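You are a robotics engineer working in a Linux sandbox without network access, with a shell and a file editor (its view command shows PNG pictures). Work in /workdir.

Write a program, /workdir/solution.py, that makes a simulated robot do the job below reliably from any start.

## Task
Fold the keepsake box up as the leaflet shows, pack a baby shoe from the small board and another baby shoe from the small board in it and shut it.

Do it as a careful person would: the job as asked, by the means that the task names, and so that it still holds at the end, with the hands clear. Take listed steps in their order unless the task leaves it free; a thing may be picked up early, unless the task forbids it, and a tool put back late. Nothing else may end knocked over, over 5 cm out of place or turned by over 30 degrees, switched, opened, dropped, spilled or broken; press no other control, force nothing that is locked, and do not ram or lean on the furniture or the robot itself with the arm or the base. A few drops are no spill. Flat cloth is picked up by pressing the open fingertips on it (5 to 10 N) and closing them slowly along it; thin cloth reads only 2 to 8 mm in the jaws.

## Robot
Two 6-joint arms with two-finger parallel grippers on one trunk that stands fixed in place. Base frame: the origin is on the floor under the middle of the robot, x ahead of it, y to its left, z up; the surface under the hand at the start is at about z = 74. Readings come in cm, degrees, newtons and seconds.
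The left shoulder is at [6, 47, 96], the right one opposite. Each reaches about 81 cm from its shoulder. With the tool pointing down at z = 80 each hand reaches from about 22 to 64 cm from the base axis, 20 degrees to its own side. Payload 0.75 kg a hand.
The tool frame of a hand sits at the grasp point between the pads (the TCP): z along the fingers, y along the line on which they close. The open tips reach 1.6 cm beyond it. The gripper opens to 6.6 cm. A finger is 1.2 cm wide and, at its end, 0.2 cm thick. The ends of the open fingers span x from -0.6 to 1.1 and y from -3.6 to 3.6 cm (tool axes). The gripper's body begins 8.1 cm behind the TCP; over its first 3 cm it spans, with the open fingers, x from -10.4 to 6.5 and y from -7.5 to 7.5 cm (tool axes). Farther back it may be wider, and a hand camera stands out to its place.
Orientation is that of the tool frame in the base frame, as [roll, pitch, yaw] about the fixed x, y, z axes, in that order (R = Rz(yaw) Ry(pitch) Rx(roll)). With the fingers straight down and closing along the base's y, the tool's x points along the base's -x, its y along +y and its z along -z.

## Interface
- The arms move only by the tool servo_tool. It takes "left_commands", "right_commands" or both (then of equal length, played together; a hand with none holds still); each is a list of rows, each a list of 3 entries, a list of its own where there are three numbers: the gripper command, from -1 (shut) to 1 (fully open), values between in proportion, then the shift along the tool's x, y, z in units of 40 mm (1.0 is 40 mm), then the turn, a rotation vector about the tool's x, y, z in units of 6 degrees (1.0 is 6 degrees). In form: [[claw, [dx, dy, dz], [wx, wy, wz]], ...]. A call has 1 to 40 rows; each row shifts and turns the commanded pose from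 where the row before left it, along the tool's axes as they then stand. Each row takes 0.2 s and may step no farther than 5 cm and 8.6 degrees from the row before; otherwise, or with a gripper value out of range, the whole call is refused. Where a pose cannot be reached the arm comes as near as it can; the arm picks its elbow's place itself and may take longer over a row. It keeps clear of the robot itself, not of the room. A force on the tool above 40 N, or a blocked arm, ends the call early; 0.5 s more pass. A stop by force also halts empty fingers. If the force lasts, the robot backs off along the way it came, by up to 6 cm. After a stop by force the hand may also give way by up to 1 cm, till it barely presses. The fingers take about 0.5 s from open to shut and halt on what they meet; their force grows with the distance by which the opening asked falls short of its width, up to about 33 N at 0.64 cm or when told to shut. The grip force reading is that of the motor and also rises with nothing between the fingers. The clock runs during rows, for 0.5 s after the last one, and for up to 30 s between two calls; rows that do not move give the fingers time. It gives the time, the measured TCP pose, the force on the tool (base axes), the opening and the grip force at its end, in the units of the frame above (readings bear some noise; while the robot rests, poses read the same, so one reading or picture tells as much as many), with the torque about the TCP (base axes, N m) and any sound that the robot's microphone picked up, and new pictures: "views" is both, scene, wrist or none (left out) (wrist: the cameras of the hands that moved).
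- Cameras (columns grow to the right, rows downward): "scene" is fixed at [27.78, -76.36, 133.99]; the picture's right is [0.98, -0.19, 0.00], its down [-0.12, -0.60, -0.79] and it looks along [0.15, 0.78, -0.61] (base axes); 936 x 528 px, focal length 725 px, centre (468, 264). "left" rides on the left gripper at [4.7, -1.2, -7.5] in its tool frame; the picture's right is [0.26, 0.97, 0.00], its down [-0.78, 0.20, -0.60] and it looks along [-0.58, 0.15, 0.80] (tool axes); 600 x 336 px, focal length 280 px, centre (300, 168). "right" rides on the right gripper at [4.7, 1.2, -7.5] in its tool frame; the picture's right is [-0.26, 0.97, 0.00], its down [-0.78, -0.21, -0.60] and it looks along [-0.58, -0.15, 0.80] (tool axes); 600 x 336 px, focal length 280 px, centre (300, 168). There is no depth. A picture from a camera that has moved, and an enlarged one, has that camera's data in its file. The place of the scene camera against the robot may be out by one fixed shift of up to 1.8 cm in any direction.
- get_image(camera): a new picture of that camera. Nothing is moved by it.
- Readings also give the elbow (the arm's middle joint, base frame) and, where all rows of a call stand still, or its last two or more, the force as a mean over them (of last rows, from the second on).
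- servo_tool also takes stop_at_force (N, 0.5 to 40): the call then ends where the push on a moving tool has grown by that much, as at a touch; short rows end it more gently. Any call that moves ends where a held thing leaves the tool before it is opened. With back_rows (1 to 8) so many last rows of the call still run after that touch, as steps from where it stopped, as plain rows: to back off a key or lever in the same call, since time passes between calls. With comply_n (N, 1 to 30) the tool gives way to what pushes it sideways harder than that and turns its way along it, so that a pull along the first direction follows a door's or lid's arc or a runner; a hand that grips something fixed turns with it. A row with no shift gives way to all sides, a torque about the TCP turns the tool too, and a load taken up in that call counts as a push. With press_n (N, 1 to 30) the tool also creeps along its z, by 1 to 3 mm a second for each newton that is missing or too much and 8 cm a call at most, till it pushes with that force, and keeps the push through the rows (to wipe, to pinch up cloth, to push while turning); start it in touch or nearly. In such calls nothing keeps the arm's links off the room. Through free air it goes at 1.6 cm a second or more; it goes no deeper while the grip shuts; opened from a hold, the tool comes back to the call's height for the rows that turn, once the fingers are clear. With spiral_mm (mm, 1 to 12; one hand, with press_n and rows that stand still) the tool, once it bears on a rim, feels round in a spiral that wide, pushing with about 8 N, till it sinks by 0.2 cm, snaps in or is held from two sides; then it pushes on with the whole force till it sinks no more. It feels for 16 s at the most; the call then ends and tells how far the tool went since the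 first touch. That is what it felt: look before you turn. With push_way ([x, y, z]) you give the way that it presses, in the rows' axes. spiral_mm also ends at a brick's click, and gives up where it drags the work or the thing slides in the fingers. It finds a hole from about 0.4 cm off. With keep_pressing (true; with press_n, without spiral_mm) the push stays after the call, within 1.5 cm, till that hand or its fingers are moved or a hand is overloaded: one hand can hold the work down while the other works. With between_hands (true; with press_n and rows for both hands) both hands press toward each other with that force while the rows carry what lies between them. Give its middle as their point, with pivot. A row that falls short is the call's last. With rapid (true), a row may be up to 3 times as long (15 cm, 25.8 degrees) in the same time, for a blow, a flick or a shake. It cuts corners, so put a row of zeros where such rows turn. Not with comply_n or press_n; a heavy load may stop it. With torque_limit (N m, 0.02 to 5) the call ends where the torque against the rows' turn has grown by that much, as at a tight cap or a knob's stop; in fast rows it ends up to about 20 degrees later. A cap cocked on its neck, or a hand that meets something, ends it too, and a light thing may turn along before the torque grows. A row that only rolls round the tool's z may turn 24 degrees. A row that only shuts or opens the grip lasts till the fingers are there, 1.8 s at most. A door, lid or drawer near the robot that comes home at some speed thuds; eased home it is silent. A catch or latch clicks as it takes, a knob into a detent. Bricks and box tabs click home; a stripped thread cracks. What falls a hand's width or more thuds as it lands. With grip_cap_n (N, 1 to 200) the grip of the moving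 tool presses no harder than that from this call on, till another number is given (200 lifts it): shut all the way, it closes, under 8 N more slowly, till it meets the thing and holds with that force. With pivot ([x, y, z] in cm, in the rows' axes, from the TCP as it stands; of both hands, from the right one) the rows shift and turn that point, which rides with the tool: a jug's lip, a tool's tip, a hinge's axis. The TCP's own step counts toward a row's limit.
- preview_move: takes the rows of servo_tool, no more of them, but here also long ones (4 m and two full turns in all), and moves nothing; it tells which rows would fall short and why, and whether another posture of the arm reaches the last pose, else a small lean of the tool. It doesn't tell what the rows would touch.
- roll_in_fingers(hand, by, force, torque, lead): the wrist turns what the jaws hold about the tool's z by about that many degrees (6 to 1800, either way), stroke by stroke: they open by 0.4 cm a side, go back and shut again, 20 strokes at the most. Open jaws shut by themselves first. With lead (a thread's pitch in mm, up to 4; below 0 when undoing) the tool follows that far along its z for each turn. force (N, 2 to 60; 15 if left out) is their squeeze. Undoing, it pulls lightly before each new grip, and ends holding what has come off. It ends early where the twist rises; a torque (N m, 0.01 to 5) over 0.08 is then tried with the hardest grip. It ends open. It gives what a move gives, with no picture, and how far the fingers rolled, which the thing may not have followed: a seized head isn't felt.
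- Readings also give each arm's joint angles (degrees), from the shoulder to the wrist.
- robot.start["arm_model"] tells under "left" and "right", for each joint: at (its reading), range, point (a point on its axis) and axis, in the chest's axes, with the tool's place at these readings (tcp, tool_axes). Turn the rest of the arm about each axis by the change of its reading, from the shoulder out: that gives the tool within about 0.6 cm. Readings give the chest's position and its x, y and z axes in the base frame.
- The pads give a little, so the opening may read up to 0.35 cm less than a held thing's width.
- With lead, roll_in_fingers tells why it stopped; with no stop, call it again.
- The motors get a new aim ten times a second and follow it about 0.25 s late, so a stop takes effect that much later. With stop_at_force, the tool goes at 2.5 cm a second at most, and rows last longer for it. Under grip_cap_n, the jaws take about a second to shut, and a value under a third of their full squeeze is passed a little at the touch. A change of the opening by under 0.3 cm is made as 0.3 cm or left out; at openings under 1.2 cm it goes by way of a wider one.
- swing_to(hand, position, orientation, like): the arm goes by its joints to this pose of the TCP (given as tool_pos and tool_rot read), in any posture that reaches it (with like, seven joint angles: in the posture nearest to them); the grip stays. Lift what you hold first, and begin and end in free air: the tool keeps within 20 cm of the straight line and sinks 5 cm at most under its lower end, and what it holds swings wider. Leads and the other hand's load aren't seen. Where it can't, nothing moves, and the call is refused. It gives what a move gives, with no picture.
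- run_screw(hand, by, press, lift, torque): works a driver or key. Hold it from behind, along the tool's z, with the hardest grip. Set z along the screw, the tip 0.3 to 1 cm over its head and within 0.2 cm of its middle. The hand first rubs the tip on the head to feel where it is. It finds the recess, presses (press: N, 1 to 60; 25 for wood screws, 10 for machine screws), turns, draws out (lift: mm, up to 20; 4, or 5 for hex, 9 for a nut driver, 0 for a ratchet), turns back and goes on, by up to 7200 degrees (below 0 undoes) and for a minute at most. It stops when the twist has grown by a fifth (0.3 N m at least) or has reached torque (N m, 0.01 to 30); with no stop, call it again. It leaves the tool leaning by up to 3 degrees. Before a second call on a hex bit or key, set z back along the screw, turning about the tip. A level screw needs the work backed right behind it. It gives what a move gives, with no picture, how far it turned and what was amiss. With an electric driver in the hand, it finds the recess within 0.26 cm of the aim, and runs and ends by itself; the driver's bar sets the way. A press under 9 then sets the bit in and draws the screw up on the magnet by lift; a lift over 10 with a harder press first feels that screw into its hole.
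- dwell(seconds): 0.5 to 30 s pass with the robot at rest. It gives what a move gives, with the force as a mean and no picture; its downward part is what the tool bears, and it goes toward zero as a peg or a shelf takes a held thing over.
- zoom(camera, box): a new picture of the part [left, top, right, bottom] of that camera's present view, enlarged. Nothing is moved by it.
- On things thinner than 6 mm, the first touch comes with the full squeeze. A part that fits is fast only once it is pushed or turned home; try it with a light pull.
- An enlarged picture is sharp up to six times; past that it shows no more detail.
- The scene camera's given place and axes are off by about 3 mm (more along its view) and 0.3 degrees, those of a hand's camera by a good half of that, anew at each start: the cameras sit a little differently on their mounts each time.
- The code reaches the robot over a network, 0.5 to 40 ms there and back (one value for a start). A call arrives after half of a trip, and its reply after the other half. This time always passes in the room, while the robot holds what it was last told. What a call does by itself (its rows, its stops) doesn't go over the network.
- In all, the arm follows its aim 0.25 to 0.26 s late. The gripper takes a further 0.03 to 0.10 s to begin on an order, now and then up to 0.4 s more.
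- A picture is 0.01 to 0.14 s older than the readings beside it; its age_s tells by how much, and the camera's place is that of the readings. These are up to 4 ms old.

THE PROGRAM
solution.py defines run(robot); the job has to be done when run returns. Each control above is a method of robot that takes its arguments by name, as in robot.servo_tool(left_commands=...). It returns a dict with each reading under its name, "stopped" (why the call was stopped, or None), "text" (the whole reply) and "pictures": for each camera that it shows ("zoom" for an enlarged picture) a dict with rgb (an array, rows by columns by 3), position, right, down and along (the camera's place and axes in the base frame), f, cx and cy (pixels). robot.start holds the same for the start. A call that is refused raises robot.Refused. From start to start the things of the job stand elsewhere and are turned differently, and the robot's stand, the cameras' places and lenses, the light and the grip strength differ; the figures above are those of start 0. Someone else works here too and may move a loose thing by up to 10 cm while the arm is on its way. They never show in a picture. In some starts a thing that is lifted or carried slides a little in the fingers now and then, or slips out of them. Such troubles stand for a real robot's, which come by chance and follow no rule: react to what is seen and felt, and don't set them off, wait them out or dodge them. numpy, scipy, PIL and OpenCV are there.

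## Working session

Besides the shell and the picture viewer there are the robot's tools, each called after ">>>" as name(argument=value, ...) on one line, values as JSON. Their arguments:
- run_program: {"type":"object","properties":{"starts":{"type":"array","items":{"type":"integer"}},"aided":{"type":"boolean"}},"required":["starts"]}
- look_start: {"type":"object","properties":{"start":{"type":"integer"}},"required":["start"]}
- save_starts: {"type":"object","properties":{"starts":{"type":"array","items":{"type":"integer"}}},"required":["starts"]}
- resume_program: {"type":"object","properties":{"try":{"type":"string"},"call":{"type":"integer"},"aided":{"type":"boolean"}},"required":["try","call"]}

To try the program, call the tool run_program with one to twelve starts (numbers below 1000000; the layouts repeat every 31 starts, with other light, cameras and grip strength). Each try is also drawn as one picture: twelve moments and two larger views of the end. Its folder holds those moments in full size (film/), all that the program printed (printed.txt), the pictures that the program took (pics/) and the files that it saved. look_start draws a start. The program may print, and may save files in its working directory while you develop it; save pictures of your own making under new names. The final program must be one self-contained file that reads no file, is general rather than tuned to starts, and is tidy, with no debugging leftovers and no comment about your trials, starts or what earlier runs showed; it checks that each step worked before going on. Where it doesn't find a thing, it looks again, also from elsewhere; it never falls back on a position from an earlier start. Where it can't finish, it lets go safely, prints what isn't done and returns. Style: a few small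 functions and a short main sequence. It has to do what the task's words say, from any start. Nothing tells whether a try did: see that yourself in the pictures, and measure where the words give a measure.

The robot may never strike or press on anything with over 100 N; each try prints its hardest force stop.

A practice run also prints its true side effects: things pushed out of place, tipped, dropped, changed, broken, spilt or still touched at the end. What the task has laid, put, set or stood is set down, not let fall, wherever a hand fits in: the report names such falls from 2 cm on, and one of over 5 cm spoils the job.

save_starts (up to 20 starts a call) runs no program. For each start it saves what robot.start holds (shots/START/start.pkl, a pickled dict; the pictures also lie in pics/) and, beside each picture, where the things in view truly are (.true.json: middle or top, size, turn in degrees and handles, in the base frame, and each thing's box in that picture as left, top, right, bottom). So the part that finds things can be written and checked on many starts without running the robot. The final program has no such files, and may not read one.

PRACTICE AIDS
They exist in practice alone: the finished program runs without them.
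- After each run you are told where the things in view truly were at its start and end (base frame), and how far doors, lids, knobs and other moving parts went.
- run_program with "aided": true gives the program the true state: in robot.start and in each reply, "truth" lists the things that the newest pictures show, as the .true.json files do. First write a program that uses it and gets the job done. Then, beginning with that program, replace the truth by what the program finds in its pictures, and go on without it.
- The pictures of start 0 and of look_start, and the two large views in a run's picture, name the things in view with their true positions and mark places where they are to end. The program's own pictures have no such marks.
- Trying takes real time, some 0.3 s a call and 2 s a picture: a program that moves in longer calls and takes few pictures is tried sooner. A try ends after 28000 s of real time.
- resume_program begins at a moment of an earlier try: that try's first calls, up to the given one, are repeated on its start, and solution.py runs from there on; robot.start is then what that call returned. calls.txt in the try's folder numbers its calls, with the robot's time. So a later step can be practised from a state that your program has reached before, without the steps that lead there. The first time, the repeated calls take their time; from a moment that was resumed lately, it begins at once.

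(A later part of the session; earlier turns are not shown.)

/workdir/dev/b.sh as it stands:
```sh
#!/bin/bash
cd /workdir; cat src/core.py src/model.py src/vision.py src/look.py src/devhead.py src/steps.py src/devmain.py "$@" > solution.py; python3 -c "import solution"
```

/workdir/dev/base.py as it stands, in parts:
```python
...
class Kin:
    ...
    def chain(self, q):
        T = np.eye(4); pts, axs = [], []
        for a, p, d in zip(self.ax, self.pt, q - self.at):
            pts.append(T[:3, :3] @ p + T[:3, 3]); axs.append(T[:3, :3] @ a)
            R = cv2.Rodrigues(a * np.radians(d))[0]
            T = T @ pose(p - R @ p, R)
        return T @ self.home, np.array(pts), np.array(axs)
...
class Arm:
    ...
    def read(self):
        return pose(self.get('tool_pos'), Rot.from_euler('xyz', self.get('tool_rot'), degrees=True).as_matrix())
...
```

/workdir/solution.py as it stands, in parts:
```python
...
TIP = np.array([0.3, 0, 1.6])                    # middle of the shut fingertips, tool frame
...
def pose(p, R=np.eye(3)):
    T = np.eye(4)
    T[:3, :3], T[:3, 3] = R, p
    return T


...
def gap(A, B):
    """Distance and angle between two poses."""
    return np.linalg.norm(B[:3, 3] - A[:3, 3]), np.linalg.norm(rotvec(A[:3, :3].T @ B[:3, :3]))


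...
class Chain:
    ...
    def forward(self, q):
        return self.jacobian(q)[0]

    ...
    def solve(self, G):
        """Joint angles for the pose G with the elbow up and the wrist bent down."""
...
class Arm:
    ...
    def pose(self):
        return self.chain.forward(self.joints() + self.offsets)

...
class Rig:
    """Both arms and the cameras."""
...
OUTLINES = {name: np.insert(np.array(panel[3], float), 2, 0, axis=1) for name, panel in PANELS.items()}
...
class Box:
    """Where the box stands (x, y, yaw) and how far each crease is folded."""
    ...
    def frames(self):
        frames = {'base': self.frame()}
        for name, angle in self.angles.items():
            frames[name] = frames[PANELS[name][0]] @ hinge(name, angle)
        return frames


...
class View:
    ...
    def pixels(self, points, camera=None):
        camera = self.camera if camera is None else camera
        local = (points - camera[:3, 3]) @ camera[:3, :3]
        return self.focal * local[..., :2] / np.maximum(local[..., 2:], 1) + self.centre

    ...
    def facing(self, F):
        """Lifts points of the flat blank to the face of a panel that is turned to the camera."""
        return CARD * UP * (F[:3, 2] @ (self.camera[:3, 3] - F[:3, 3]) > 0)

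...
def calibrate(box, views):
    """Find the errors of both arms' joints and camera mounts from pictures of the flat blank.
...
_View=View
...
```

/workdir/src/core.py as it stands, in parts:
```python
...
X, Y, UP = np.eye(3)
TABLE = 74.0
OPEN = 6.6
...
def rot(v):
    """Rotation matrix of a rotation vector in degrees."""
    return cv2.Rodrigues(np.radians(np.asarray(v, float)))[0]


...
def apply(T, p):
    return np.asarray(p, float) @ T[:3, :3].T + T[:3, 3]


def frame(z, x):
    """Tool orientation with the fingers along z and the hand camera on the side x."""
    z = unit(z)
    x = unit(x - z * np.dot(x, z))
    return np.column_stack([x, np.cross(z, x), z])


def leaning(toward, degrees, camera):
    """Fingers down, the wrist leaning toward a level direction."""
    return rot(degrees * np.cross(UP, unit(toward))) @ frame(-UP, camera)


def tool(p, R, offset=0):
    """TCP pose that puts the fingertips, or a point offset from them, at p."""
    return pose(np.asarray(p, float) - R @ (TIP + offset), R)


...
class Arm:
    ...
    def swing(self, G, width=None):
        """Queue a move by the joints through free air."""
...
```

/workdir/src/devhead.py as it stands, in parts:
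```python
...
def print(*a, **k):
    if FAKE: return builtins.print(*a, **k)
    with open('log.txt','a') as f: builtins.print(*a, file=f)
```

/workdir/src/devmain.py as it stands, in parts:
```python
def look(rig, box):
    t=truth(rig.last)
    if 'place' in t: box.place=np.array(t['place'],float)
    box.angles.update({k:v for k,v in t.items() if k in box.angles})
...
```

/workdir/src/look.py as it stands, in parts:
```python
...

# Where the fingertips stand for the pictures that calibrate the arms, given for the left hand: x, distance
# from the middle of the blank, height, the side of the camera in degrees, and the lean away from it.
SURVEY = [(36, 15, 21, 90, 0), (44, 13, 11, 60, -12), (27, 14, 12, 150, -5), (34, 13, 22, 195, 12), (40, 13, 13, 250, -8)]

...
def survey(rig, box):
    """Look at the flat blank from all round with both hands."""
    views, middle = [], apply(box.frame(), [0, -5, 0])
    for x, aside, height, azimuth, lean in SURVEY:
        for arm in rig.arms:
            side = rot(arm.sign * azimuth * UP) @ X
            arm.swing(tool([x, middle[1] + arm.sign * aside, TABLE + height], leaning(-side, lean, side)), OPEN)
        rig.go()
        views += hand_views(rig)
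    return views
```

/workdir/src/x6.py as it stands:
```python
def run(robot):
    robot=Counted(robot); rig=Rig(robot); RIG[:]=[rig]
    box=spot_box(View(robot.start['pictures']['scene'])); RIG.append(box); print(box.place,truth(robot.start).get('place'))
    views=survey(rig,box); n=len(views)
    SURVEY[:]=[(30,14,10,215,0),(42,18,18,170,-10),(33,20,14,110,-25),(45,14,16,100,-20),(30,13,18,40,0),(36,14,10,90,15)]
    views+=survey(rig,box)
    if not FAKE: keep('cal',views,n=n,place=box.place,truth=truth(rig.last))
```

```bash
cd /workdir; python3 - <<'E'
p='src/look.py'; s=open(p).read()
s=s.replace('''# Where the fingertips stand for the pictures that calibrate the arms, given for the left hand: x, distance
# from the middle of the blank, height, the side of the camera in degrees, and the lean away from it.
SURVEY = [(36, 15, 21, 90, 0), (44, 13, 11, 60, -12), (27, 14, 12, 150, -5), (34, 13, 22, 195, 12), (40, 13, 13, 250, -8)]''','''# Poses from which the hands look at the flat blank to calibrate the arms: x, y of the left and of the right
# hand, height over the table, the side of the left camera in degrees from x, and the lean away from it.
SURVEY = [(36, 16, -26, 21, 90, 0), (44, 11, -20, 11, 60, -15), (28, 10, -19, 12, 150, -5),
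          (35, 10, -19, 22, 195, 12), (39, 9, -19, 14, 245, -5)]''')
s=s.replace('''    views, middle = [], apply(box.frame(), [0, -5, 0])
    for x, aside, height, azimuth, lean in SURVEY:
        for arm in rig.arms:
            side = rot(arm.sign * azimuth * UP) @ X
            arm.swing(tool([x, middle[1] + arm.sign * aside, TABLE + height], leaning(-side, lean, side)), OPEN)''','''    views = []
    for x, *across, height, azimuth, lean in SURVEY:
        for arm, y in zip(rig.arms, across):
            side = rot(arm.sign * azimuth * UP) @ X
            arm.swing(tool([x, y, TABLE + height], leaning(-side, lean, side)), OPEN)''')
open(p,'w').write(s)
p='src/x6.py'; s=open(p).read()
s=s.replace("[(30,14,10,215,0),(42,18,18,170,-10),(33,20,14,110,-25),(45,14,16,100,-20),(30,13,18,40,0),(36,14,10,90,15)]","[(30,9,-19,10,215,0),(42,13,-23,18,170,-10),(33,15,-25,14,110,-25),(45,10,-20,16,100,-20),(30,10,-20,18,40,0),(36,14,-20,10,90,8)]")
open(p,'w').write(s)
E
dev/b.sh src/x6.py; for n in $(seq 0 30); do python3 dev/fake.py $n 2>&1 | cut -c1-220; done | grep -v "^calls" | sort | uniq -c| head -30; python3 - <<'E'
import pickle,numpy as np
for n in range(0,31,3):
    s=pickle.load(open(f'/workdir/shots/{n}/start.pkl','rb')); print(n,s['left_tool_pos'],s['right_tool_pos'],s['chest position'],s['arm_model']['left']['point'][1])
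E
```

```text
      1 !! 1 survey:554 right phantom 37 q[ 61.  32.  47.   0. 102.  55.] at [ 30.  -3. 104.]
      1 !! 1 survey:554 right phantom 39 q[ 54.  34.  45.  -0. 102.  48.] at [ 36.  -6. 103.]
      1 !! 1 survey:554 right phantom 40 q[56. 39. 46.  0. 96. 49.] at [36. -3. 98.]
0 [45.94, 38.07, 103.52] [34.31, -7.81, 98.24] [-0.0, -0.0, 95.98] [6.0, 47.0, 0.0]
3 [34.43, 44.28, 100.35] [35.08, -1.42, 97.26] [0.01, -0.01, 96.02] [6.0, 47.0, 0.0]
6 [39.9, 29.75, 103.13] [28.39, -4.96, 105.2] [0.0, 0.0, 96.02] [6.0, 47.0, 0.0]
9 [37.37, 25.34, 100.07] [28.68, -2.12, 103.23] [-0.01, 0.01, 96.0] [6.0, 47.0, 0.0]
12 [40.72, 26.84, 100.34] [27.61, -8.27, 104.4] [-0.01, -0.01, 96.0] [6.0, 47.0, 0.0]
15 [43.63, 35.4, 100.59] [34.09, -8.73, 101.83] [0.01, 0.01, 96.0] [6.0, 47.0, 0.0]
18 [32.86, 31.87, 100.83] [34.42, -7.17, 102.24] [0.01, -0.02, 96.0] [6.0, 47.0, 0.0]
21 [36.84, 25.09, 101.46] [34.46, -7.06, 100.52] [-0.01, -0.01, 96.01] [6.0, 47.0, 0.0]
24 [37.24, 38.08, 102.61] [35.02, -2.98, 97.41] [0.01, 0.01, 95.99] [6.0, 47.0, 0.0]
27 [35.62, 21.9, 106.15] [27.94, -7.22, 106.7] [0.01, -0.01, 96.0] [6.0, 47.0, 0.0]
30 [35.39, 33.38, 98.96] [28.72, -1.65, 103.87] [-0.0, -0.01, 95.99] [6.0, 47.0, 0.0]
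```

>>> run_program(starts=[0,2,4,7,12,13], aided=true)

```text
start 0: the program ran to its end; ended at 41 s after 44 calls; force stops 0; side effects: none; picture: runs/057_start0/film.png
truly, at the start (base frame, cm): keepsake box middle [41.0, -1.6, 74.1], turned -171.0 degrees; baby shoe middle [44.2, 27.9, 76.2], turned -68.0 degrees; keepsake box inside top [41.0, -1.8, 74.3], turned -171.0 degrees; baby shoe middle [30.9, 23.5, 76.2], turned -73.0 degrees; keepsake box right side middle [30.2, -3.4, 74.1], turned to -0.0 degrees (shut 90.0, open 0.0); keepsake box right back ear middle [32.0, -14.0, 74.1], turned to 0.0 degrees (shut 90.0, open 0.0); keepsake box back wall middle [42.8, -12.4, 74.1], turned to -0.0 degrees (shut 90.0, open 0.0); keepsake box right front ear middle [28.5, 7.2, 74.1], turned to -0.0 degrees (shut 90.0, open 0.0); keepsake box right lid wing middle [34.9, -24.6, 74.1], turned to 0.0 degrees (shut 90.0, open 0.0); keepsake box lid middle [44.5, -22.6, 74.1], turned to 0.0 degrees (shut 90.0, open 0.0); keepsake box front wall middle [39.2, 9.2, 74.1], turned to -0.0 degrees (shut 90.0, open 0.0); keepsake box left side middle [51.8, 0.2, 74.1], turned to -0.0 degrees (shut 90.0, open 0.0); keepsake box left back ear middle [53.5, -10.4, 74.1], turned to 0.0 degrees (shut 90.0, open 0.0); keepsake box wall top middle [38.7, 12.2, 74.1], turned to -0.0 degrees (shut 90.0, open 0.0); small board middle [37.5, 25.8, 74.2], turned -71.0 degrees; keepsake box inner wall middle [38.2, 15.2, 74.1], turned to -0.0 degrees (shut 90.0, open 0.0)
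truly, at the end (base frame, cm): keepsake box middle [41.0, -1.6, 74.1], turned -171.0 degrees; keepsake box inside top [41.0, -1.8, 74.3], turned -171.0 degrees; baby shoe middle [30.9, 23.5, 76.2], turned -73.0 degrees; keepsake box wall top middle [38.7, 12.2, 74.1], turned to -0.0 degrees (shut 90.0, open 0.0); keepsake box inner wall middle [38.2, 15.2, 74.1], turned to -0.0 degrees (shut 90.0, open 0.0); keepsake box front wall middle [39.2, 9.2, 74.1], turned to -0.0 degrees (shut 90.0, open 0.0); keepsake box right lid wing middle [34.9, -24.6, 74.1], turned to 0.0 degrees (shut 90.0, open 0.0); keepsake box right back ear middle [32.0, -14.0, 74.1], turned to 0.0 degrees (shut 90.0, open 0.0); keepsake box lid middle [44.5, -22.6, 74.1], turned to 0.0 degrees (shut 90.0, open 0.0); keepsake box right front ear middle [28.5, 7.2, 74.1], turned to -0.0 degrees (shut 90.0, open 0.0); keepsake box back wall middle [42.8, -12.4, 74.1], turned to -0.0 degrees (shut 90.0, open 0.0); small board middle [37.5, 25.8, 74.2], turned -71.0 degrees; keepsake box left front ear middle [50.0, 10.8, 74.1], turned to -0.0 degrees (shut 90.0, open 0.0); keepsake box lid flap middle [46.1, -32.4, 74.1], turned to 0.0 degrees (shut 90.0, open 0.0); keepsake box right side middle [30.2, -3.4, 74.1], turned to -0.0 degrees (shut 90.0, open 0.0); keepsake box left lid wing middle [54.2, -21.3, 74.1], turned to 0.0 degrees (shut 90.0, open 0.0)
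truly, parts that move: keepsake box right side turns from 90 (shut) to 0 (open) degrees: -0 at the start, -0 to -0 on the way, -0 at the end; keepsake box right back ear turns from 90 (shut) to 0 (open) degrees: 0 at the start, 0 to 0 on the way, 0 at the end; keepsake box back wall turns from 90 (shut) to 0 (open) degrees: -0 at the start, -0 to -0 on the way, -0 at the end; keepsake box right front ear turns from 90 (shut) to 0 (open) degrees: -0 at the start, -0 to -0 on the way, -0 at the end; keepsake box right lid wing turns from 90 (shut) to 0 (open) degrees: 0 at the start, 0 to 0 on the way, 0 at the end; keepsake box lid turns from 90 (shut) to 0 (open) degrees: 0 at the start, 0 to 0 on the way, 0 at the end; keepsake box front wall turns from 90 (shut) to 0 (open) degrees: -0 at the start, -0 to -0 on the way, -0 at the end; keepsake box left side turns from 90 (shut) to 0 (open) degrees: -0 at the start, -0 to -0 on the way, -0 at the end

start 2: the program ran to its end; ended at 41 s after 44 calls; force stops 0; side effects: none; picture: runs/057_start2/film.png
truly, at the start (base frame, cm): keepsake box middle [45.6, -9.7, 74.1], turned -147.0 degrees; baby shoe middle [41.2, 37.3, 76.2], turned 158.0 degrees; keepsake box inside top [45.7, -9.9, 74.3], turned -147.0 degrees; baby shoe middle [36.5, 24.1, 76.2], turned 163.0 degrees; small board middle [38.9, 30.7, 74.2], turned 160.0 degrees; keepsake box right front ear middle [30.6, -6.7, 74.1], turned to -0.0 degrees (shut 90.0, open 0.0); keepsake box right side middle [36.5, -15.7, 74.1], turned to -0.0 degrees (shut 90.0, open 0.0); keepsake box front wall middle [39.7, -0.6, 74.1], turned to -0.0 degrees (shut 90.0, open 0.0); keepsake box wall top middle [38.0, 2.0, 74.1], turned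 to -0.0 degrees (shut 90.0, open 0.0); keepsake box inner wall middle [36.3, 4.6, 74.1], turned to 0.0 degrees (shut 90.0, open 0.0); keepsake box right back ear middle [42.4, -24.7, 74.1], turned to 0.0 degrees (shut 90.0, open 0.0); keepsake box back wall middle [51.6, -18.9, 74.1], turned to -0.0 degrees (shut 90.0, open 0.0); keepsake box left front ear middle [48.9, 5.2, 74.1], turned to -0.0 degrees (shut 90.0, open 0.0); keepsake box left side middle [54.8, -3.8, 74.1], turned to -0.0 degrees (shut 90.0, open 0.0); keepsake box left back ear middle [60.6, -12.8, 74.1], turned to 0.0 degrees (shut 90.0, open 0.0); keepsake box leaflet middle [76.3, 13.4, 87.3], turned -91.0 degrees
truly, at the end (base frame, cm): keepsake box middle [45.6, -9.7, 74.1], turned -147.0 degrees; baby shoe middle [41.2, 37.3, 76.2], turned 158.0 degrees; keepsake box inside top [45.7, -9.9, 74.3], turned -147.0 degrees; baby shoe middle [36.5, 24.1, 76.2], turned 163.0 degrees; keepsake box right side middle [36.5, -15.7, 74.1], turned to -0.0 degrees (shut 90.0, open 0.0); keepsake box right back ear middle [42.4, -24.7, 74.1], turned to 0.0 degrees (shut 90.0, open 0.0); keepsake box inner wall middle [36.3, 4.6, 74.1], turned to 0.0 degrees (shut 90.0, open 0.0); keepsake box wall top middle [38.0, 2.0, 74.1], turned to -0.0 degrees (shut 90.0, open 0.0); keepsake box front wall middle [39.7, -0.6, 74.1], turned to -0.0 degrees (shut 90.0, open 0.0); keepsake box right front ear middle [30.6, -6.7, 74.1], turned to -0.0 degrees (shut 90.0, open 0.0); keepsake box left front ear middle [48.9, 5.2, 74.1], turned to -0.0 degrees (shut 90.0, open 0.0); keepsake box back wall middle [51.6, -18.9, 74.1], turned to -0.0 degrees (shut 90.0, open 0.0); small board middle [38.9, 30.7, 74.2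], turned 160.0 degrees; keepsake box right lid wing middle [49.2, -33.2, 74.1], turned to 0.0 degrees (shut 90.0, open 0.0); keepsake box lid middle [57.3, -27.6, 74.1], turned to 0.0 degrees (shut 90.0, open 0.0); keepsake box left side middle [54.8, -3.8, 74.1], turned to -0.0 degrees (shut 90.0, open 0.0)
truly, parts that move: keepsake box right front ear turns from 90 (shut) to 0 (open) degrees: -0 at the start, -0 to -0 on the way, -0 at the end; keepsake box right side turns from 90 (shut) to 0 (open) degrees: -0 at the start, -0 to -0 on the way, -0 at the end; keepsake box front wall turns from 90 (shut) to 0 (open) degrees: -0 at the start, -0 to -0 on the way, -0 at the end; keepsake box wall top turns from 90 (shut) to 0 (open) degrees: -0 at the start, -0 to -0 on the way, -0 at the end; keepsake box inner wall turns from 90 (shut) to 0 (open) degrees: 0 at the start, 0 to 0 on the way, 0 at the end; keepsake box right back ear turns from 90 (shut) to 0 (open) degrees: 0 at the start, 0 to 0 on the way, 0 at the end; keepsake box back wall turns from 90 (shut) to 0 (open) degrees: -0 at the start, -0 to -0 on the way, -0 at the end; keepsake box left front ear turns from 90 (shut) to 0 (open) degrees: -0 at the start, -0 to -0 on the way, -0 at the end

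start 4: the program ran to its end; ended at 39 s after 44 calls; force stops 0; side effects: none; picture: runs/057_start4/film.png
truly, at the start (base frame, cm): keepsake box middle [44.6, -1.7, 74.1], turned 179.0 degrees; baby shoe middle [49.6, 30.5, 76.2], turned 64.0 degrees; keepsake box inside top [44.6, -1.9, 74.3], turned 179.0 degrees; baby shoe middle [36.8, 36.2, 76.2], turned 69.0 degrees; keepsake box right side middle [33.6, -1.5, 74.1], turned to -0.0 degrees (shut 90.0, open 0.0); keepsake box right back ear middle [33.5, -12.3, 74.1], turned to 0.0 degrees (shut 90.0, open 0.0); keepsake box back wall middle [44.4, -12.6, 74.1], turned to -0.0 degrees (shut 90.0, open 0.0); keepsake box right front ear middle [33.8, 9.2, 74.1], turned to -0.0 degrees (shut 90.0, open 0.0); keepsake box right lid wing middle [34.4, -23.2, 74.1], turned to 0.0 degrees (shut 90.0, open 0.0); keepsake box front wall middle [44.7, 9.2, 74.1], turned to -0.0 degrees (shut 90.0, open 0.0); keepsake box lid middle [44.3, -23.0, 74.1], turned to 0.0 degrees (shut 90.0, open 0.0); small board middle [43.2, 33.3, 74.2], turned 66.0 degrees; keepsake box wall top middle [44.8, 12.3, 74.1], turned to -0.0 degrees (shut 90.0, open 0.0); keepsake box left side middle [55.5, -1.8, 74.1], turned to -0.0 degrees (shut 90.0, open 0.0); keepsake box left back ear middle [55.3, -12.6, 74.1], turned to 0.0 degrees (shut 90.0, open 0.0); keepsake box inner wall middle [44.8, 15.4, 74.1], turned to -0.0 degrees (shut 90.0, open 0.0)
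truly, at the end (base frame, cm): keepsake box middle [44.6, -1.7, 74.1], turned 179.0 degrees; baby shoe middle [49.6, 30.5, 76.2], turned 64.0 degrees; keepsake box inside top [44.6, -1.9, 74.3], turned 179.0 degrees; baby shoe middle [36.8, 36.2, 76.2], turned 69.0 degrees; keepsake box right lid wing middle [34.4, -23.2, 74.1], turned to 0.0 degrees (shut 90.0, open 0.0); keepsake box right front ear middle [33.8, 9.2, 74.1], turned to -0.0 degrees (shut 90.0, open 0.0); keepsake box right back ear middle [33.5, -12.3, 74.1], turned to 0.0 degrees (shut 90.0, open 0.0); keepsake box wall top middle [44.8, 12.3, 74.1], turned to -0.0 degrees (shut 90.0, open 0.0); keepsake box inner wall middle [44.8, 15.4, 74.1], turned to -0.0 degrees (shut 90.0, open 0.0); keepsake box lid middle [44.3, -23.0, 74.1], turned to 0.0 degrees (shut 90.0, open 0.0); keepsake box front wall middle [44.7, 9.2, 74.1], turned to -0.0 degrees (shut 90.0, open 0.0); keepsake box back wall middle [44.4, -12.6, 74.1], turned to -0.0 degrees (shut 90.0, open 0.0); keepsake box right side middle [33.6, -1.5, 74.1], turned to -0.0 degrees (shut 90.0, open 0.0); keepsake box lid flap middle [44.1, -32.9, 74.1], turned to 0.0 degrees (shut 90.0, open 0.0); keepsake box left lid wing middle [54.1, -23.5, 74.1], turned to 0.0 degrees (shut 90.0, open 0.0); keepsake box left front ear middle [55.6, 8.9, 74.1], turned to -0.0 degrees (shut 90.0, open 0.0)
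truly, parts that move: keepsake box right side turns from 90 (shut) to 0 (open) degrees: -0 at the start, -0 to -0 on the way, -0 at the end; keepsake box right back ear turns from 90 (shut) to 0 (open) degrees: 0 at the start, 0 to 0 on the way, 0 at the end; keepsake box back wall turns from 90 (shut) to 0 (open) degrees: -0 at the start, -0 to -0 on the way, -0 at the end; keepsake box right front ear turns from 90 (shut) to 0 (open) degrees: -0 at the start, -0 to -0 on the way, -0 at the end; keepsake box right lid wing turns from 90 (shut) to 0 (open) degrees: 0 at the start, 0 to 0 on the way, 0 at the end; keepsake box front wall turns from 90 (shut) to 0 (open) degrees: -0 at the start, -0 to -0 on the way, -0 at the end; keepsake box lid turns from 90 (shut) to 0 (open) degrees: 0 at the start, 0 to 0 on the way, 0 at the end; keepsake box wall top turns from 90 (shut) to 0 (open) degrees: -0 at the start, -0 to -0 on the way, -0 at the end

start 7: the program ran to its end; ended at 41 s after 44 calls; force stops 0; side effects: none; picture: runs/057_start7/film.png
truly, at the start (base frame, cm): keepsake box middle [47.9, -0.9, 74.1], turned -175.0 degrees; baby shoe middle [54.5, 28.0, 76.2], turned 98.0 degrees; keepsake box inside top [47.9, -1.0, 74.3], turned -175.0 degrees; baby shoe middle [40.7, 25.6, 76.2], turned 103.0 degrees; red network plug middle [41.3, -64.6, 75.8], turned 0.0 degrees; black power plug middle [36.5, -69.3, 75.8], turned 0.0 degrees; small board middle [47.6, 26.8, 74.2], turned 100.0 degrees; keepsake box inner wall middle [46.4, 16.1, 74.1], turned to -0.0 degrees (shut 90.0, open 0.0); keepsake box right front ear middle [36.1, 8.9, 74.1], turned to -0.0 degrees (shut 90.0, open 0.0); keepsake box wall top middle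 [46.7, 13.1, 74.1], turned to -0.0 degrees (shut 90.0, open 0.0); network board middle [40.8, -91.0, 76.6], turned -90.0 degrees; keepsake box front wall middle [47.0, 10.0, 74.1], turned to -0.0 degrees (shut 90.0, open 0.0); keepsake box left front ear middle [57.8, 10.8, 74.1], turned to -0.0 degrees (shut 90.0, open 0.0); keepsake box lid flap middle [50.7, -32.0, 74.1], turned to 0.0 degrees (shut 90.0, open 0.0); keepsake box right side middle [37.1, -1.8, 74.1], turned to -0.0 degrees (shut 90.0, open 0.0)
truly, at the end (base frame, cm): keepsake box middle [47.9, -0.9, 74.1], turned -175.0 degrees; keepsake box inside top [47.9, -1.0, 74.3], turned -175.0 degrees; baby shoe middle [40.7, 25.6, 76.2], turned 103.0 degrees; keepsake box right front ear middle [36.1, 8.9, 74.1], turned to -0.0 degrees (shut 90.0, open 0.0); keepsake box right lid wing middle [40.1, -23.3, 74.1], turned to 0.0 degrees (shut 90.0, open 0.0); keepsake box right back ear middle [38.0, -12.6, 74.1], turned to 0.0 degrees (shut 90.0, open 0.0); keepsake box inner wall middle [46.4, 16.1, 74.1], turned to -0.0 degrees (shut 90.0, open 0.0); keepsake box wall top middle [46.7, 13.1, 74.1], turned to -0.0 degrees (shut 90.0, open 0.0); keepsake box front wall middle [47.0, 10.0, 74.1], turned to -0.0 degrees (shut 90.0, open 0.0); keepsake box lid middle [49.8, -22.1, 74.1], turned to 0.0 degrees (shut 90.0, open 0.0); keepsake box back wall middle [48.9, -11.8, 74.1], turned to -0.0 degrees (shut 90.0, open 0.0); keepsake box right side middle [37.1, -1.8, 74.1], turned to -0.0 degrees (shut 90.0, open 0.0); small board middle [47.6, 26.8, 74.2], turned 100.0 degrees; keepsake box lid flap middle [50.7, -32.0, 74.1], turned to 0.0 degrees (shut 90.0, open 0.0); keepsake box left front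 ear middle [57.8, 10.8, 74.1], turned to -0.0 degrees (shut 90.0, open 0.0); keepsake box left lid wing middle [59.6, -21.6, 74.1], turned to 0.0 degrees (shut 90.0, open 0.0)
truly, parts that move: keepsake box inner wall turns from 90 (shut) to 0 (open) degrees: -0 at the start, -0 to -0 on the way, -0 at the end; keepsake box right front ear turns from 90 (shut) to 0 (open) degrees: -0 at the start, -0 to -0 on the way, -0 at the end; keepsake box wall top turns from 90 (shut) to 0 (open) degrees: -0 at the start, -0 to -0 on the way, -0 at the end; keepsake box front wall turns from 90 (shut) to 0 (open) degrees: -0 at the start, -0 to -0 on the way, -0 at the end; keepsake box left front ear turns from 90 (shut) to 0 (open) degrees: -0 at the start, -0 to -0 on the way, -0 at the end; keepsake box lid flap turns from 90 (shut) to 0 (open) degrees: 0 at the start, 0 to 0 on the way, 0 at the end; keepsake box right side turns from 90 (shut) to 0 (open) degrees: -0 at the start, -0 to -0 on the way, -0 at the end; keepsake box right lid wing turns from 90 (shut) to 0 (open) degrees: 0 at the start, 0 to 0 on the way, 0 at the end

start 12: the program ran to its end; ended at 39 s after 44 calls; force stops 0; side effects: none; picture: runs/057_start12/film.png
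truly, at the start (base frame, cm): keepsake box middle [42.2, -7.6, 74.1], turned -166.0 degrees; baby shoe middle [32.8, 32.8, 76.2], turned -111.0 degrees; keepsake box inside top [42.3, -7.7, 74.3], turned -166.0 degrees; baby shoe middle [46.0, 28.2, 76.2], turned -106.0 degrees; small board middle [39.4, 30.5, 74.2], turned -109.0 degrees; keepsake box right side middle [31.6, -10.2, 74.1], turned to -0.0 degrees (shut 90.0, open 0.0); keepsake box right front ear middle [29.1, 0.3, 74.1], turned to -0.0 degrees (shut 90.0, open 0.0); keepsake box inner wall middle [38.1, 9.0, 74.1], turned to -0.0 degrees (shut 90.0, open 0.0); keepsake box wall top middle [38.9, 6.0, 74.1], turned to -0.0 degrees (shut 90.0, open 0.0); keepsake box right back ear middle [34.2, -20.6, 74.1], turned to 0.0 degrees (shut 90.0, open 0.0); keepsake box front wall middle [39.6, 3.0, 74.1], turned to -0.0 degrees (shut 90.0, open 0.0); keepsake box left front ear middle [50.2, 5.5, 74.1], turned to -0.0 degrees (shut 90.0, open 0.0); keepsake box back wall middle [44.8, -18.2, 74.1], turned to -0.0 degrees (shut 90.0, open 0.0); keepsake box right lid wing middle [37.9, -31.0, 74.1], turned to 0.0 degrees (shut 90.0, open 0.0); keepsake box left side middle [52.8, -5.0, 74.1], turned to -0.0 degrees (shut 90.0, open 0.0); keepsake box lid middle [47.3, -28.3, 74.1], turned to 0.0 degrees (shut 90.0, open 0.0)
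truly, at the end (base frame, cm): keepsake box middle [42.2, -7.6, 74.1], turned -166.0 degrees; baby shoe middle [32.8, 32.8, 76.2], turned -111.0 degrees; keepsake box inside top [42.3, -7.7, 74.3], turned -166.0 degrees; keepsake box right back ear middle [34.2, -20.6, 74.1], turned to 0.0 degrees (shut 90.0, open 0.0); keepsake box inner wall middle [38.1, 9.0, 74.1], turned to -0.0 degrees (shut 90.0, open 0.0); keepsake box wall top middle [38.9, 6.0, 74.1], turned to -0.0 degrees (shut 90.0, open 0.0); keepsake box back wall middle [44.8, -18.2, 74.1], turned to -0.0 degrees (shut 90.0, open 0.0); keepsake box right side middle [31.6, -10.2, 74.1], turned to -0.0 degrees (shut 90.0, open 0.0); keepsake box front wall middle [39.6, 3.0, 74.1], turned to -0.0 degrees (shut 90.0, open 0.0); keepsake box right lid wing middle [37.9, -31.0, 74.1], turned to 0.0 degrees (shut 90.0, open 0.0); keepsake box lid middle [47.3, -28.3, 74.1], turned to 0.0 degrees (shut 90.0, open 0.0); keepsake box right front ear middle [29.1, 0.3, 74.1], turned to -0.0 degrees (shut 90.0, open 0.0); keepsake box left front ear middle [50.2, 5.5, 74.1], turned to -0.0 degrees (shut 90.0, open 0.0); small board middle [39.4, 30.5, 74.2], turned -109.0 degrees; keepsake box left back ear middle [55.4, -15.4, 74.1], turned to 0.0 degrees (shut 90.0, open 0.0); keepsake box left side middle [52.8, -5.0, 74.1], turned to -0.0 degrees (shut 90.0, open 0.0)
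truly, parts that move: keepsake box right side turns from 90 (shut) to 0 (open) degrees: -0 at the start, -0 to -0 on the way, -0 at the end; keepsake box right front ear turns from 90 (shut) to 0 (open) degrees: -0 at the start, -0 to -0 on the way, -0 at the end; keepsake box inner wall turns from 90 (shut) to 0 (open) degrees: -0 at the start, -0 to -0 on the way, -0 at the end; keepsake box wall top turns from 90 (shut) to 0 (open) degrees: -0 at the start, -0 to -0 on the way, -0 at the end; keepsake box right back ear turns from 90 (shut) to 0 (open) degrees: 0 at the start, 0 to 0 on the way, 0 at the end; keepsake box front wall turns from 90 (shut) to 0 (open) degrees: -0 at the start, -0 to -0 on the way, -0 at the end; keepsake box left front ear turns from 90 (shut) to 0 (open) degrees: -0 at the start, -0 to -0 on the way, -0 at the end; keepsake box back wall turns from 90 (shut) to 0 (open) degrees: -0 at the start, -0 to -0 on the way, -0 at the end

start 13: the program ran to its end; ended at 40 s after 44 calls; force stops 0; side effects: none; picture: runs/057_start13/film.png
truly, at the start (base frame, cm): keepsake box middle [42.4, -11.6, 74.1], turned 144.0 degrees; baby shoe middle [32.0, 22.4, 76.2], turned -82.0 degrees; keepsake box inside top [42.3, -11.7, 74.3], turned 144.0 degrees; baby shoe middle [45.8, 24.8, 76.2], turned -77.0 degrees; keepsake box right side middle [33.5, -5.2, 74.1], turned to -0.0 degrees (shut 90.0, open 0.0); small board middle [38.9, 23.7, 74.2], turned -80.0 degrees; keepsake box right back ear middle [27.2, -13.9, 74.1], turned to 0.0 degrees (shut 90.0, open 0.0); keepsake box right front ear middle [39.9, 3.5, 74.1], turned to -0.0 degrees (shut 90.0, open 0.0); keepsake box back wall middle [36.0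, -20.4, 74.1], turned to -0.0 degrees (shut 90.0, open 0.0); keepsake box right lid wing middle [21.7, -23.3, 74.1], turned to 0.0 degrees (shut 90.0, open 0.0); keepsake box front wall middle [48.8, -2.7, 74.1], turned to -0.0 degrees (shut 90.0, open 0.0); keepsake box wall top middle [50.6, -0.3, 74.1], turned to -0.0 degrees (shut 90.0, open 0.0); keepsake box lid middle [29.8, -28.8, 74.1], turned to 0.0 degrees (shut 90.0, open 0.0); keepsake box inner wall middle [52.4, 2.2, 74.1], turned to -0.0 degrees (shut 90.0, open 0.0); keepsake box left side middle [51.2, -18.0, 74.1], turned to -0.0 degrees (shut 90.0, open 0.0); keepsake box left back ear middle [44.9, -26.7, 74.1], turned to 0.0 degrees (shut 90.0, open 0.0)
truly, at the end (base frame, cm): keepsake box middle [42.4, -11.6, 74.1], turned 144.0 degrees; baby shoe middle [32.0, 22.4, 76.2], turned -82.0 degrees; keepsake box inside top [42.3, -11.7, 74.3], turned 144.0 degrees; baby shoe middle [45.8, 24.8, 76.2], turned -77.0 degrees; keepsake box back wall middle [36.0, -20.4, 74.1], turned to -0.0 degrees (shut 90.0, open 0.0); keepsake box right back ear middle [27.2, -13.9, 74.1], turned to 0.0 degrees (shut 90.0, open 0.0); small board middle [38.9, 23.7, 74.2], turned -80.0 degrees; keepsake box right front ear middle [39.9, 3.5, 74.1], turned to -0.0 degrees (shut 90.0, open 0.0); keepsake box lid middle [29.8, -28.8, 74.1], turned to 0.0 degrees (shut 90.0, open 0.0); keepsake box left back ear middle [44.9, -26.7, 74.1], turned to 0.0 degrees (shut 90.0, open 0.0); keepsake box right side middle [33.5, -5.2, 74.1], turned to -0.0 degrees (shut 90.0, open 0.0); keepsake box right lid wing middle [21.7, -23.3, 74.1], turned to 0.0 degrees (shut 90.0, open 0.0); keepsake box left side middle [51.2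, -18.0, 74.1], turned to -0.0 degrees (shut 90.0, open 0.0); keepsake box left lid wing middle [37.6, -34.9, 74.1], turned to 0.0 degrees (shut 90.0, open 0.0); keepsake box inner wall middle [52.4, 2.2, 74.1], turned to -0.0 degrees (shut 90.0, open 0.0); keepsake box wall top middle [50.6, -0.3, 74.1], turned to -0.0 degrees (shut 90.0, open 0.0)
truly, parts that move: keepsake box right side turns from 90 (shut) to 0 (open) degrees: -0 at the start, -0 to -0 on the way, -0 at the end; keepsake box right back ear turns from 90 (shut) to 0 (open) degrees: 0 at the start, 0 to 0 on the way, 0 at the end; keepsake box right front ear turns from 90 (shut) to 0 (open) degrees: -0 at the start, -0 to -0 on the way, -0 at the end; keepsake box back wall turns from 90 (shut) to 0 (open) degrees: -0 at the start, -0 to -0 on the way, -0 at the end; keepsake box right lid wing turns from 90 (shut) to 0 (open) degrees: 0 at the start, 0 to 0 on the way, 0 at the end; keepsake box front wall turns from 90 (shut) to 0 (open) degrees: -0 at the start, -0 to -0 on the way, -0 at the end; keepsake box wall top turns from 90 (shut) to 0 (open) degrees: -0 at the start, -0 to -0 on the way, -0 at the end; keepsake box lid turns from 90 (shut) to 0 (open) degrees: 0 at the start, 0 to 0 on the way, 0 at the end
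```

```bash
cd /workdir; cat > dev/load.py <<'E'
import sys,pickle,time,json,glob; sys.path.insert(0,'/workdir')
import solution as S
from solution import *
S.FAKE=1
print=builtins.print
def load(f,cal=True):
    D=pickle.load(open(f,'rb'))
    class R: start=D['start']
    rig=Rig(R); views=[]
    if cal:
        for a in rig.arms: a.offsets,a.mount=D['cal'][a.side]
    for raw,side,q in D['views']:
        p=dict(raw,rgb=cv2.imdecode(raw['rgb'],1)); arm=side and getattr(rig,side)
        if arm: arm.joints=lambda q=q: q
        v=S._View(p,arm); v.rgb=p['rgb']; views.append(v)
    return D,rig,views
def draw(v,box,edges=None,s=2):
    im=cv2.resize(v.rgb[...,::-1],None,fx=s,fy=s,interpolation=cv2.INTER_CUBIC)
    for n,F in (box.frames() if box else {}).items():
        cv2.polylines(im,[np.round(((v.pixels(apply(F,OUTLINES[n]+v.facing(F)))+.5)*s-.5)*8).astype(np.int32)],True,(0,0,255),1,16,3)
    for e in edges or []:
        for p in e[2]: cv2.circle(im,tuple(np.round((p+.5)*s-.5).astype(int)),2,(0,255,255),-1)
    return im
E
cat > tmp/c2.py <<'E'
sys_path=__import__('sys').path.insert(0,'/workdir/dev')
from load import *
W={'left':[([36,-7,74],Y,30,-Y),([27,-3,74],Y,20,-Y),([34,11,74],X,5,-X),([33,-11,74],Y,32,-Y),([45,28,76],Y,0,-X)],'right':[([48,-11,74],-Y,15,Y),([41,-10,74],-Y,30,Y),([45,-16,74],-Y,15,Y),([37,-27,74],X,5,-X),([27,-16,78],Y,0,-Y)]}
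for f in sorted(glob.glob('runs/057*/cal.pkl')):
    out=[]
    for n in (22,10):
        D,rig,views=load(f,False); box=Box(D['place']); t=time.time()
        res=calibrate(box,views[:n]); 
        print(f[5:-8],n,np.array(D['truth']['place']),box.place-D['truth']['place'],f'{time.time()-t:.1f}s',*[np.round(a.offsets,1) for a in rig.arms],' '.join(f'{len(r)}:{np.median(abs(r)):.1f}' for r in res[:10]) if n==10 else '')
        out.append((box.frame(),[a.offsets for a in rig.arms]))
    for i,a in enumerate(rig.arms):
        E=[]
        for p,tw,l,c in W[a.side]:
            q=a.chain.solve(tool(p,leaning(tw,l,c)))[0]
            A,B=[np.linalg.inv(F)@a.chain.forward(q+o[i])@pose(TIP) for F,o in out]; E.append(gap(A,B))
        print('   ',a.side,np.round(np.max(E,0),2).tolist(),end='')
    print()
E
python3 tmp/c2.py
```

```text
057_start0 22 [41.  -1.6  9. ] [0.2 0.  0.1] 3.7s [ 1.   0.5 -0.8 -2.4 -0.7 -0.3] [-0.8 -0.2 -0.2  1.7  0.9 -2.6] 
057_start0 10 [41.  -1.6  9. ] [0.3 0.  0.2] 1.6s [ 1.   0.7 -1.2 -2.3 -0.4 -0.2] [-0.9  0.1 -0.7  1.7  1.3 -2.7] 170:0.3 176:0.3 91:0.2 133:0.3 139:0.3 169:0.3 69:0.3 106:0.5 64:0.5 70:0.4
    left [0.12, 0.19]    right [0.16, 0.2]
057_start12 22 [42.2 -7.6 14. ] [0.3 0.3 0.4] 3.6s [-1.1 -0.5  1.   1.5 -0.6  0.5] [ 0.4  0.1 -0.5  0.4 -1.1 -1.3] 
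057_start12 10 [42.2 -7.6 14. ] [0.3 0.5 0.6] 1.7s [-1.3 -0.5  0.9  1.3 -0.3  0.6] [ 0.5  0.6 -1.2  0.4 -0.8 -1.4] 147:0.3 162:0.3 107:0.4 99:0.3 140:0.3 165:0.4 56:0.7 102:0.4 47:0.7 97:0.4
    left [0.13, 0.26]    right [0.1, 0.26]
057_start13 22 [ 42.4 -11.6 -36. ] [0.1 0.3 0.5] 3.8s [ 0.2  0.1 -0.3 -1.9  1.1  0.7] [ 0.4  0.2 -0.3  0.5 -1.6 -1.7] 
057_start13 10 [ 42.4 -11.6 -36. ] [0.  0.3 0.4] 1.6s [ 0.3 -0.1 -0.2 -1.9  1.1  0.8] [ 0.6  0.1 -0.1  0.4 -1.7 -1.5] 123:0.3 116:0.3 120:0.3 88:0.2 106:0.2 112:0.3 39:0.3 102:0.5 10:2.2 61:0.2
    left [0.12, 0.08]    right [0.1, 0.14]
057_start2 22 [45.6 -9.7 33. ] [-0.  -0.6 -0.6] 3.8s [ 1.1  0.2 -0.5 -1.1 -1.5 -1.7] [-0.2 -0.2 -0.  -1.3  1.8 -0.7] 
057_start2 10 [45.6 -9.7 33. ] [-0.  -0.3 -0.5] 1.7s [ 1.   0.  -0.4 -1.2 -1.2 -1.6] [-0.1  0.2 -0.6 -1.3  2.1 -0.8] 115:0.4 160:0.3 122:0.2 96:0.3 148:0.3 125:0.2 53:0.4 137:0.4 32:0.4 69:0.4
    left [0.19, 0.18]    right [0.12, 0.21]
057_start4 22 [44.6 -1.7 -1. ] [-0.3  0.1  0.1] 3.8s [ 2.   0.8 -0.6 -5.9  0.1  0.3] [ 0.7  0.7 -1.4 -1.4  2.3  4.6] 
057_start4 10 [44.6 -1.7 -1. ] [-0.2  0.2  0. ] 1.7s [ 1.7  1.  -1.  -5.8  0.5  0.1] [ 0.7  1.  -1.8 -1.3  2.5  4.6] 194:0.6 178:0.3 105:0.4 130:0.3 126:0.3 142:0.3 71:0.7 107:0.6 56:0.7 49:0.4
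    left [0.17, 0.23]    right [0.09, 0.18]
057_start7 22 [47.9 -0.9  5. ] [ 0.3 -0.   0.2] 3.7s [-1.4 -0.3  0.4  3.4 -0.5 -1.2] [-0.4  0.1 -0.7  1.7  0.2  2.5] 
057_start7 10 [47.9 -0.9  5. ] [0.3 0.3 0.4] 1.6s [-1.4 -0.5  0.7  3.3 -0.4 -0.9] [-0.2  0.4 -1.2  1.7  0.3  2.5] 198:0.5 190:0.2 58:0.9 133:0.3 128:0.3 133:0.3 96:0.3 115:0.3 52:0.5 63:0.5
    left [0.2, 0.24]    right [0.15, 0.13]
```

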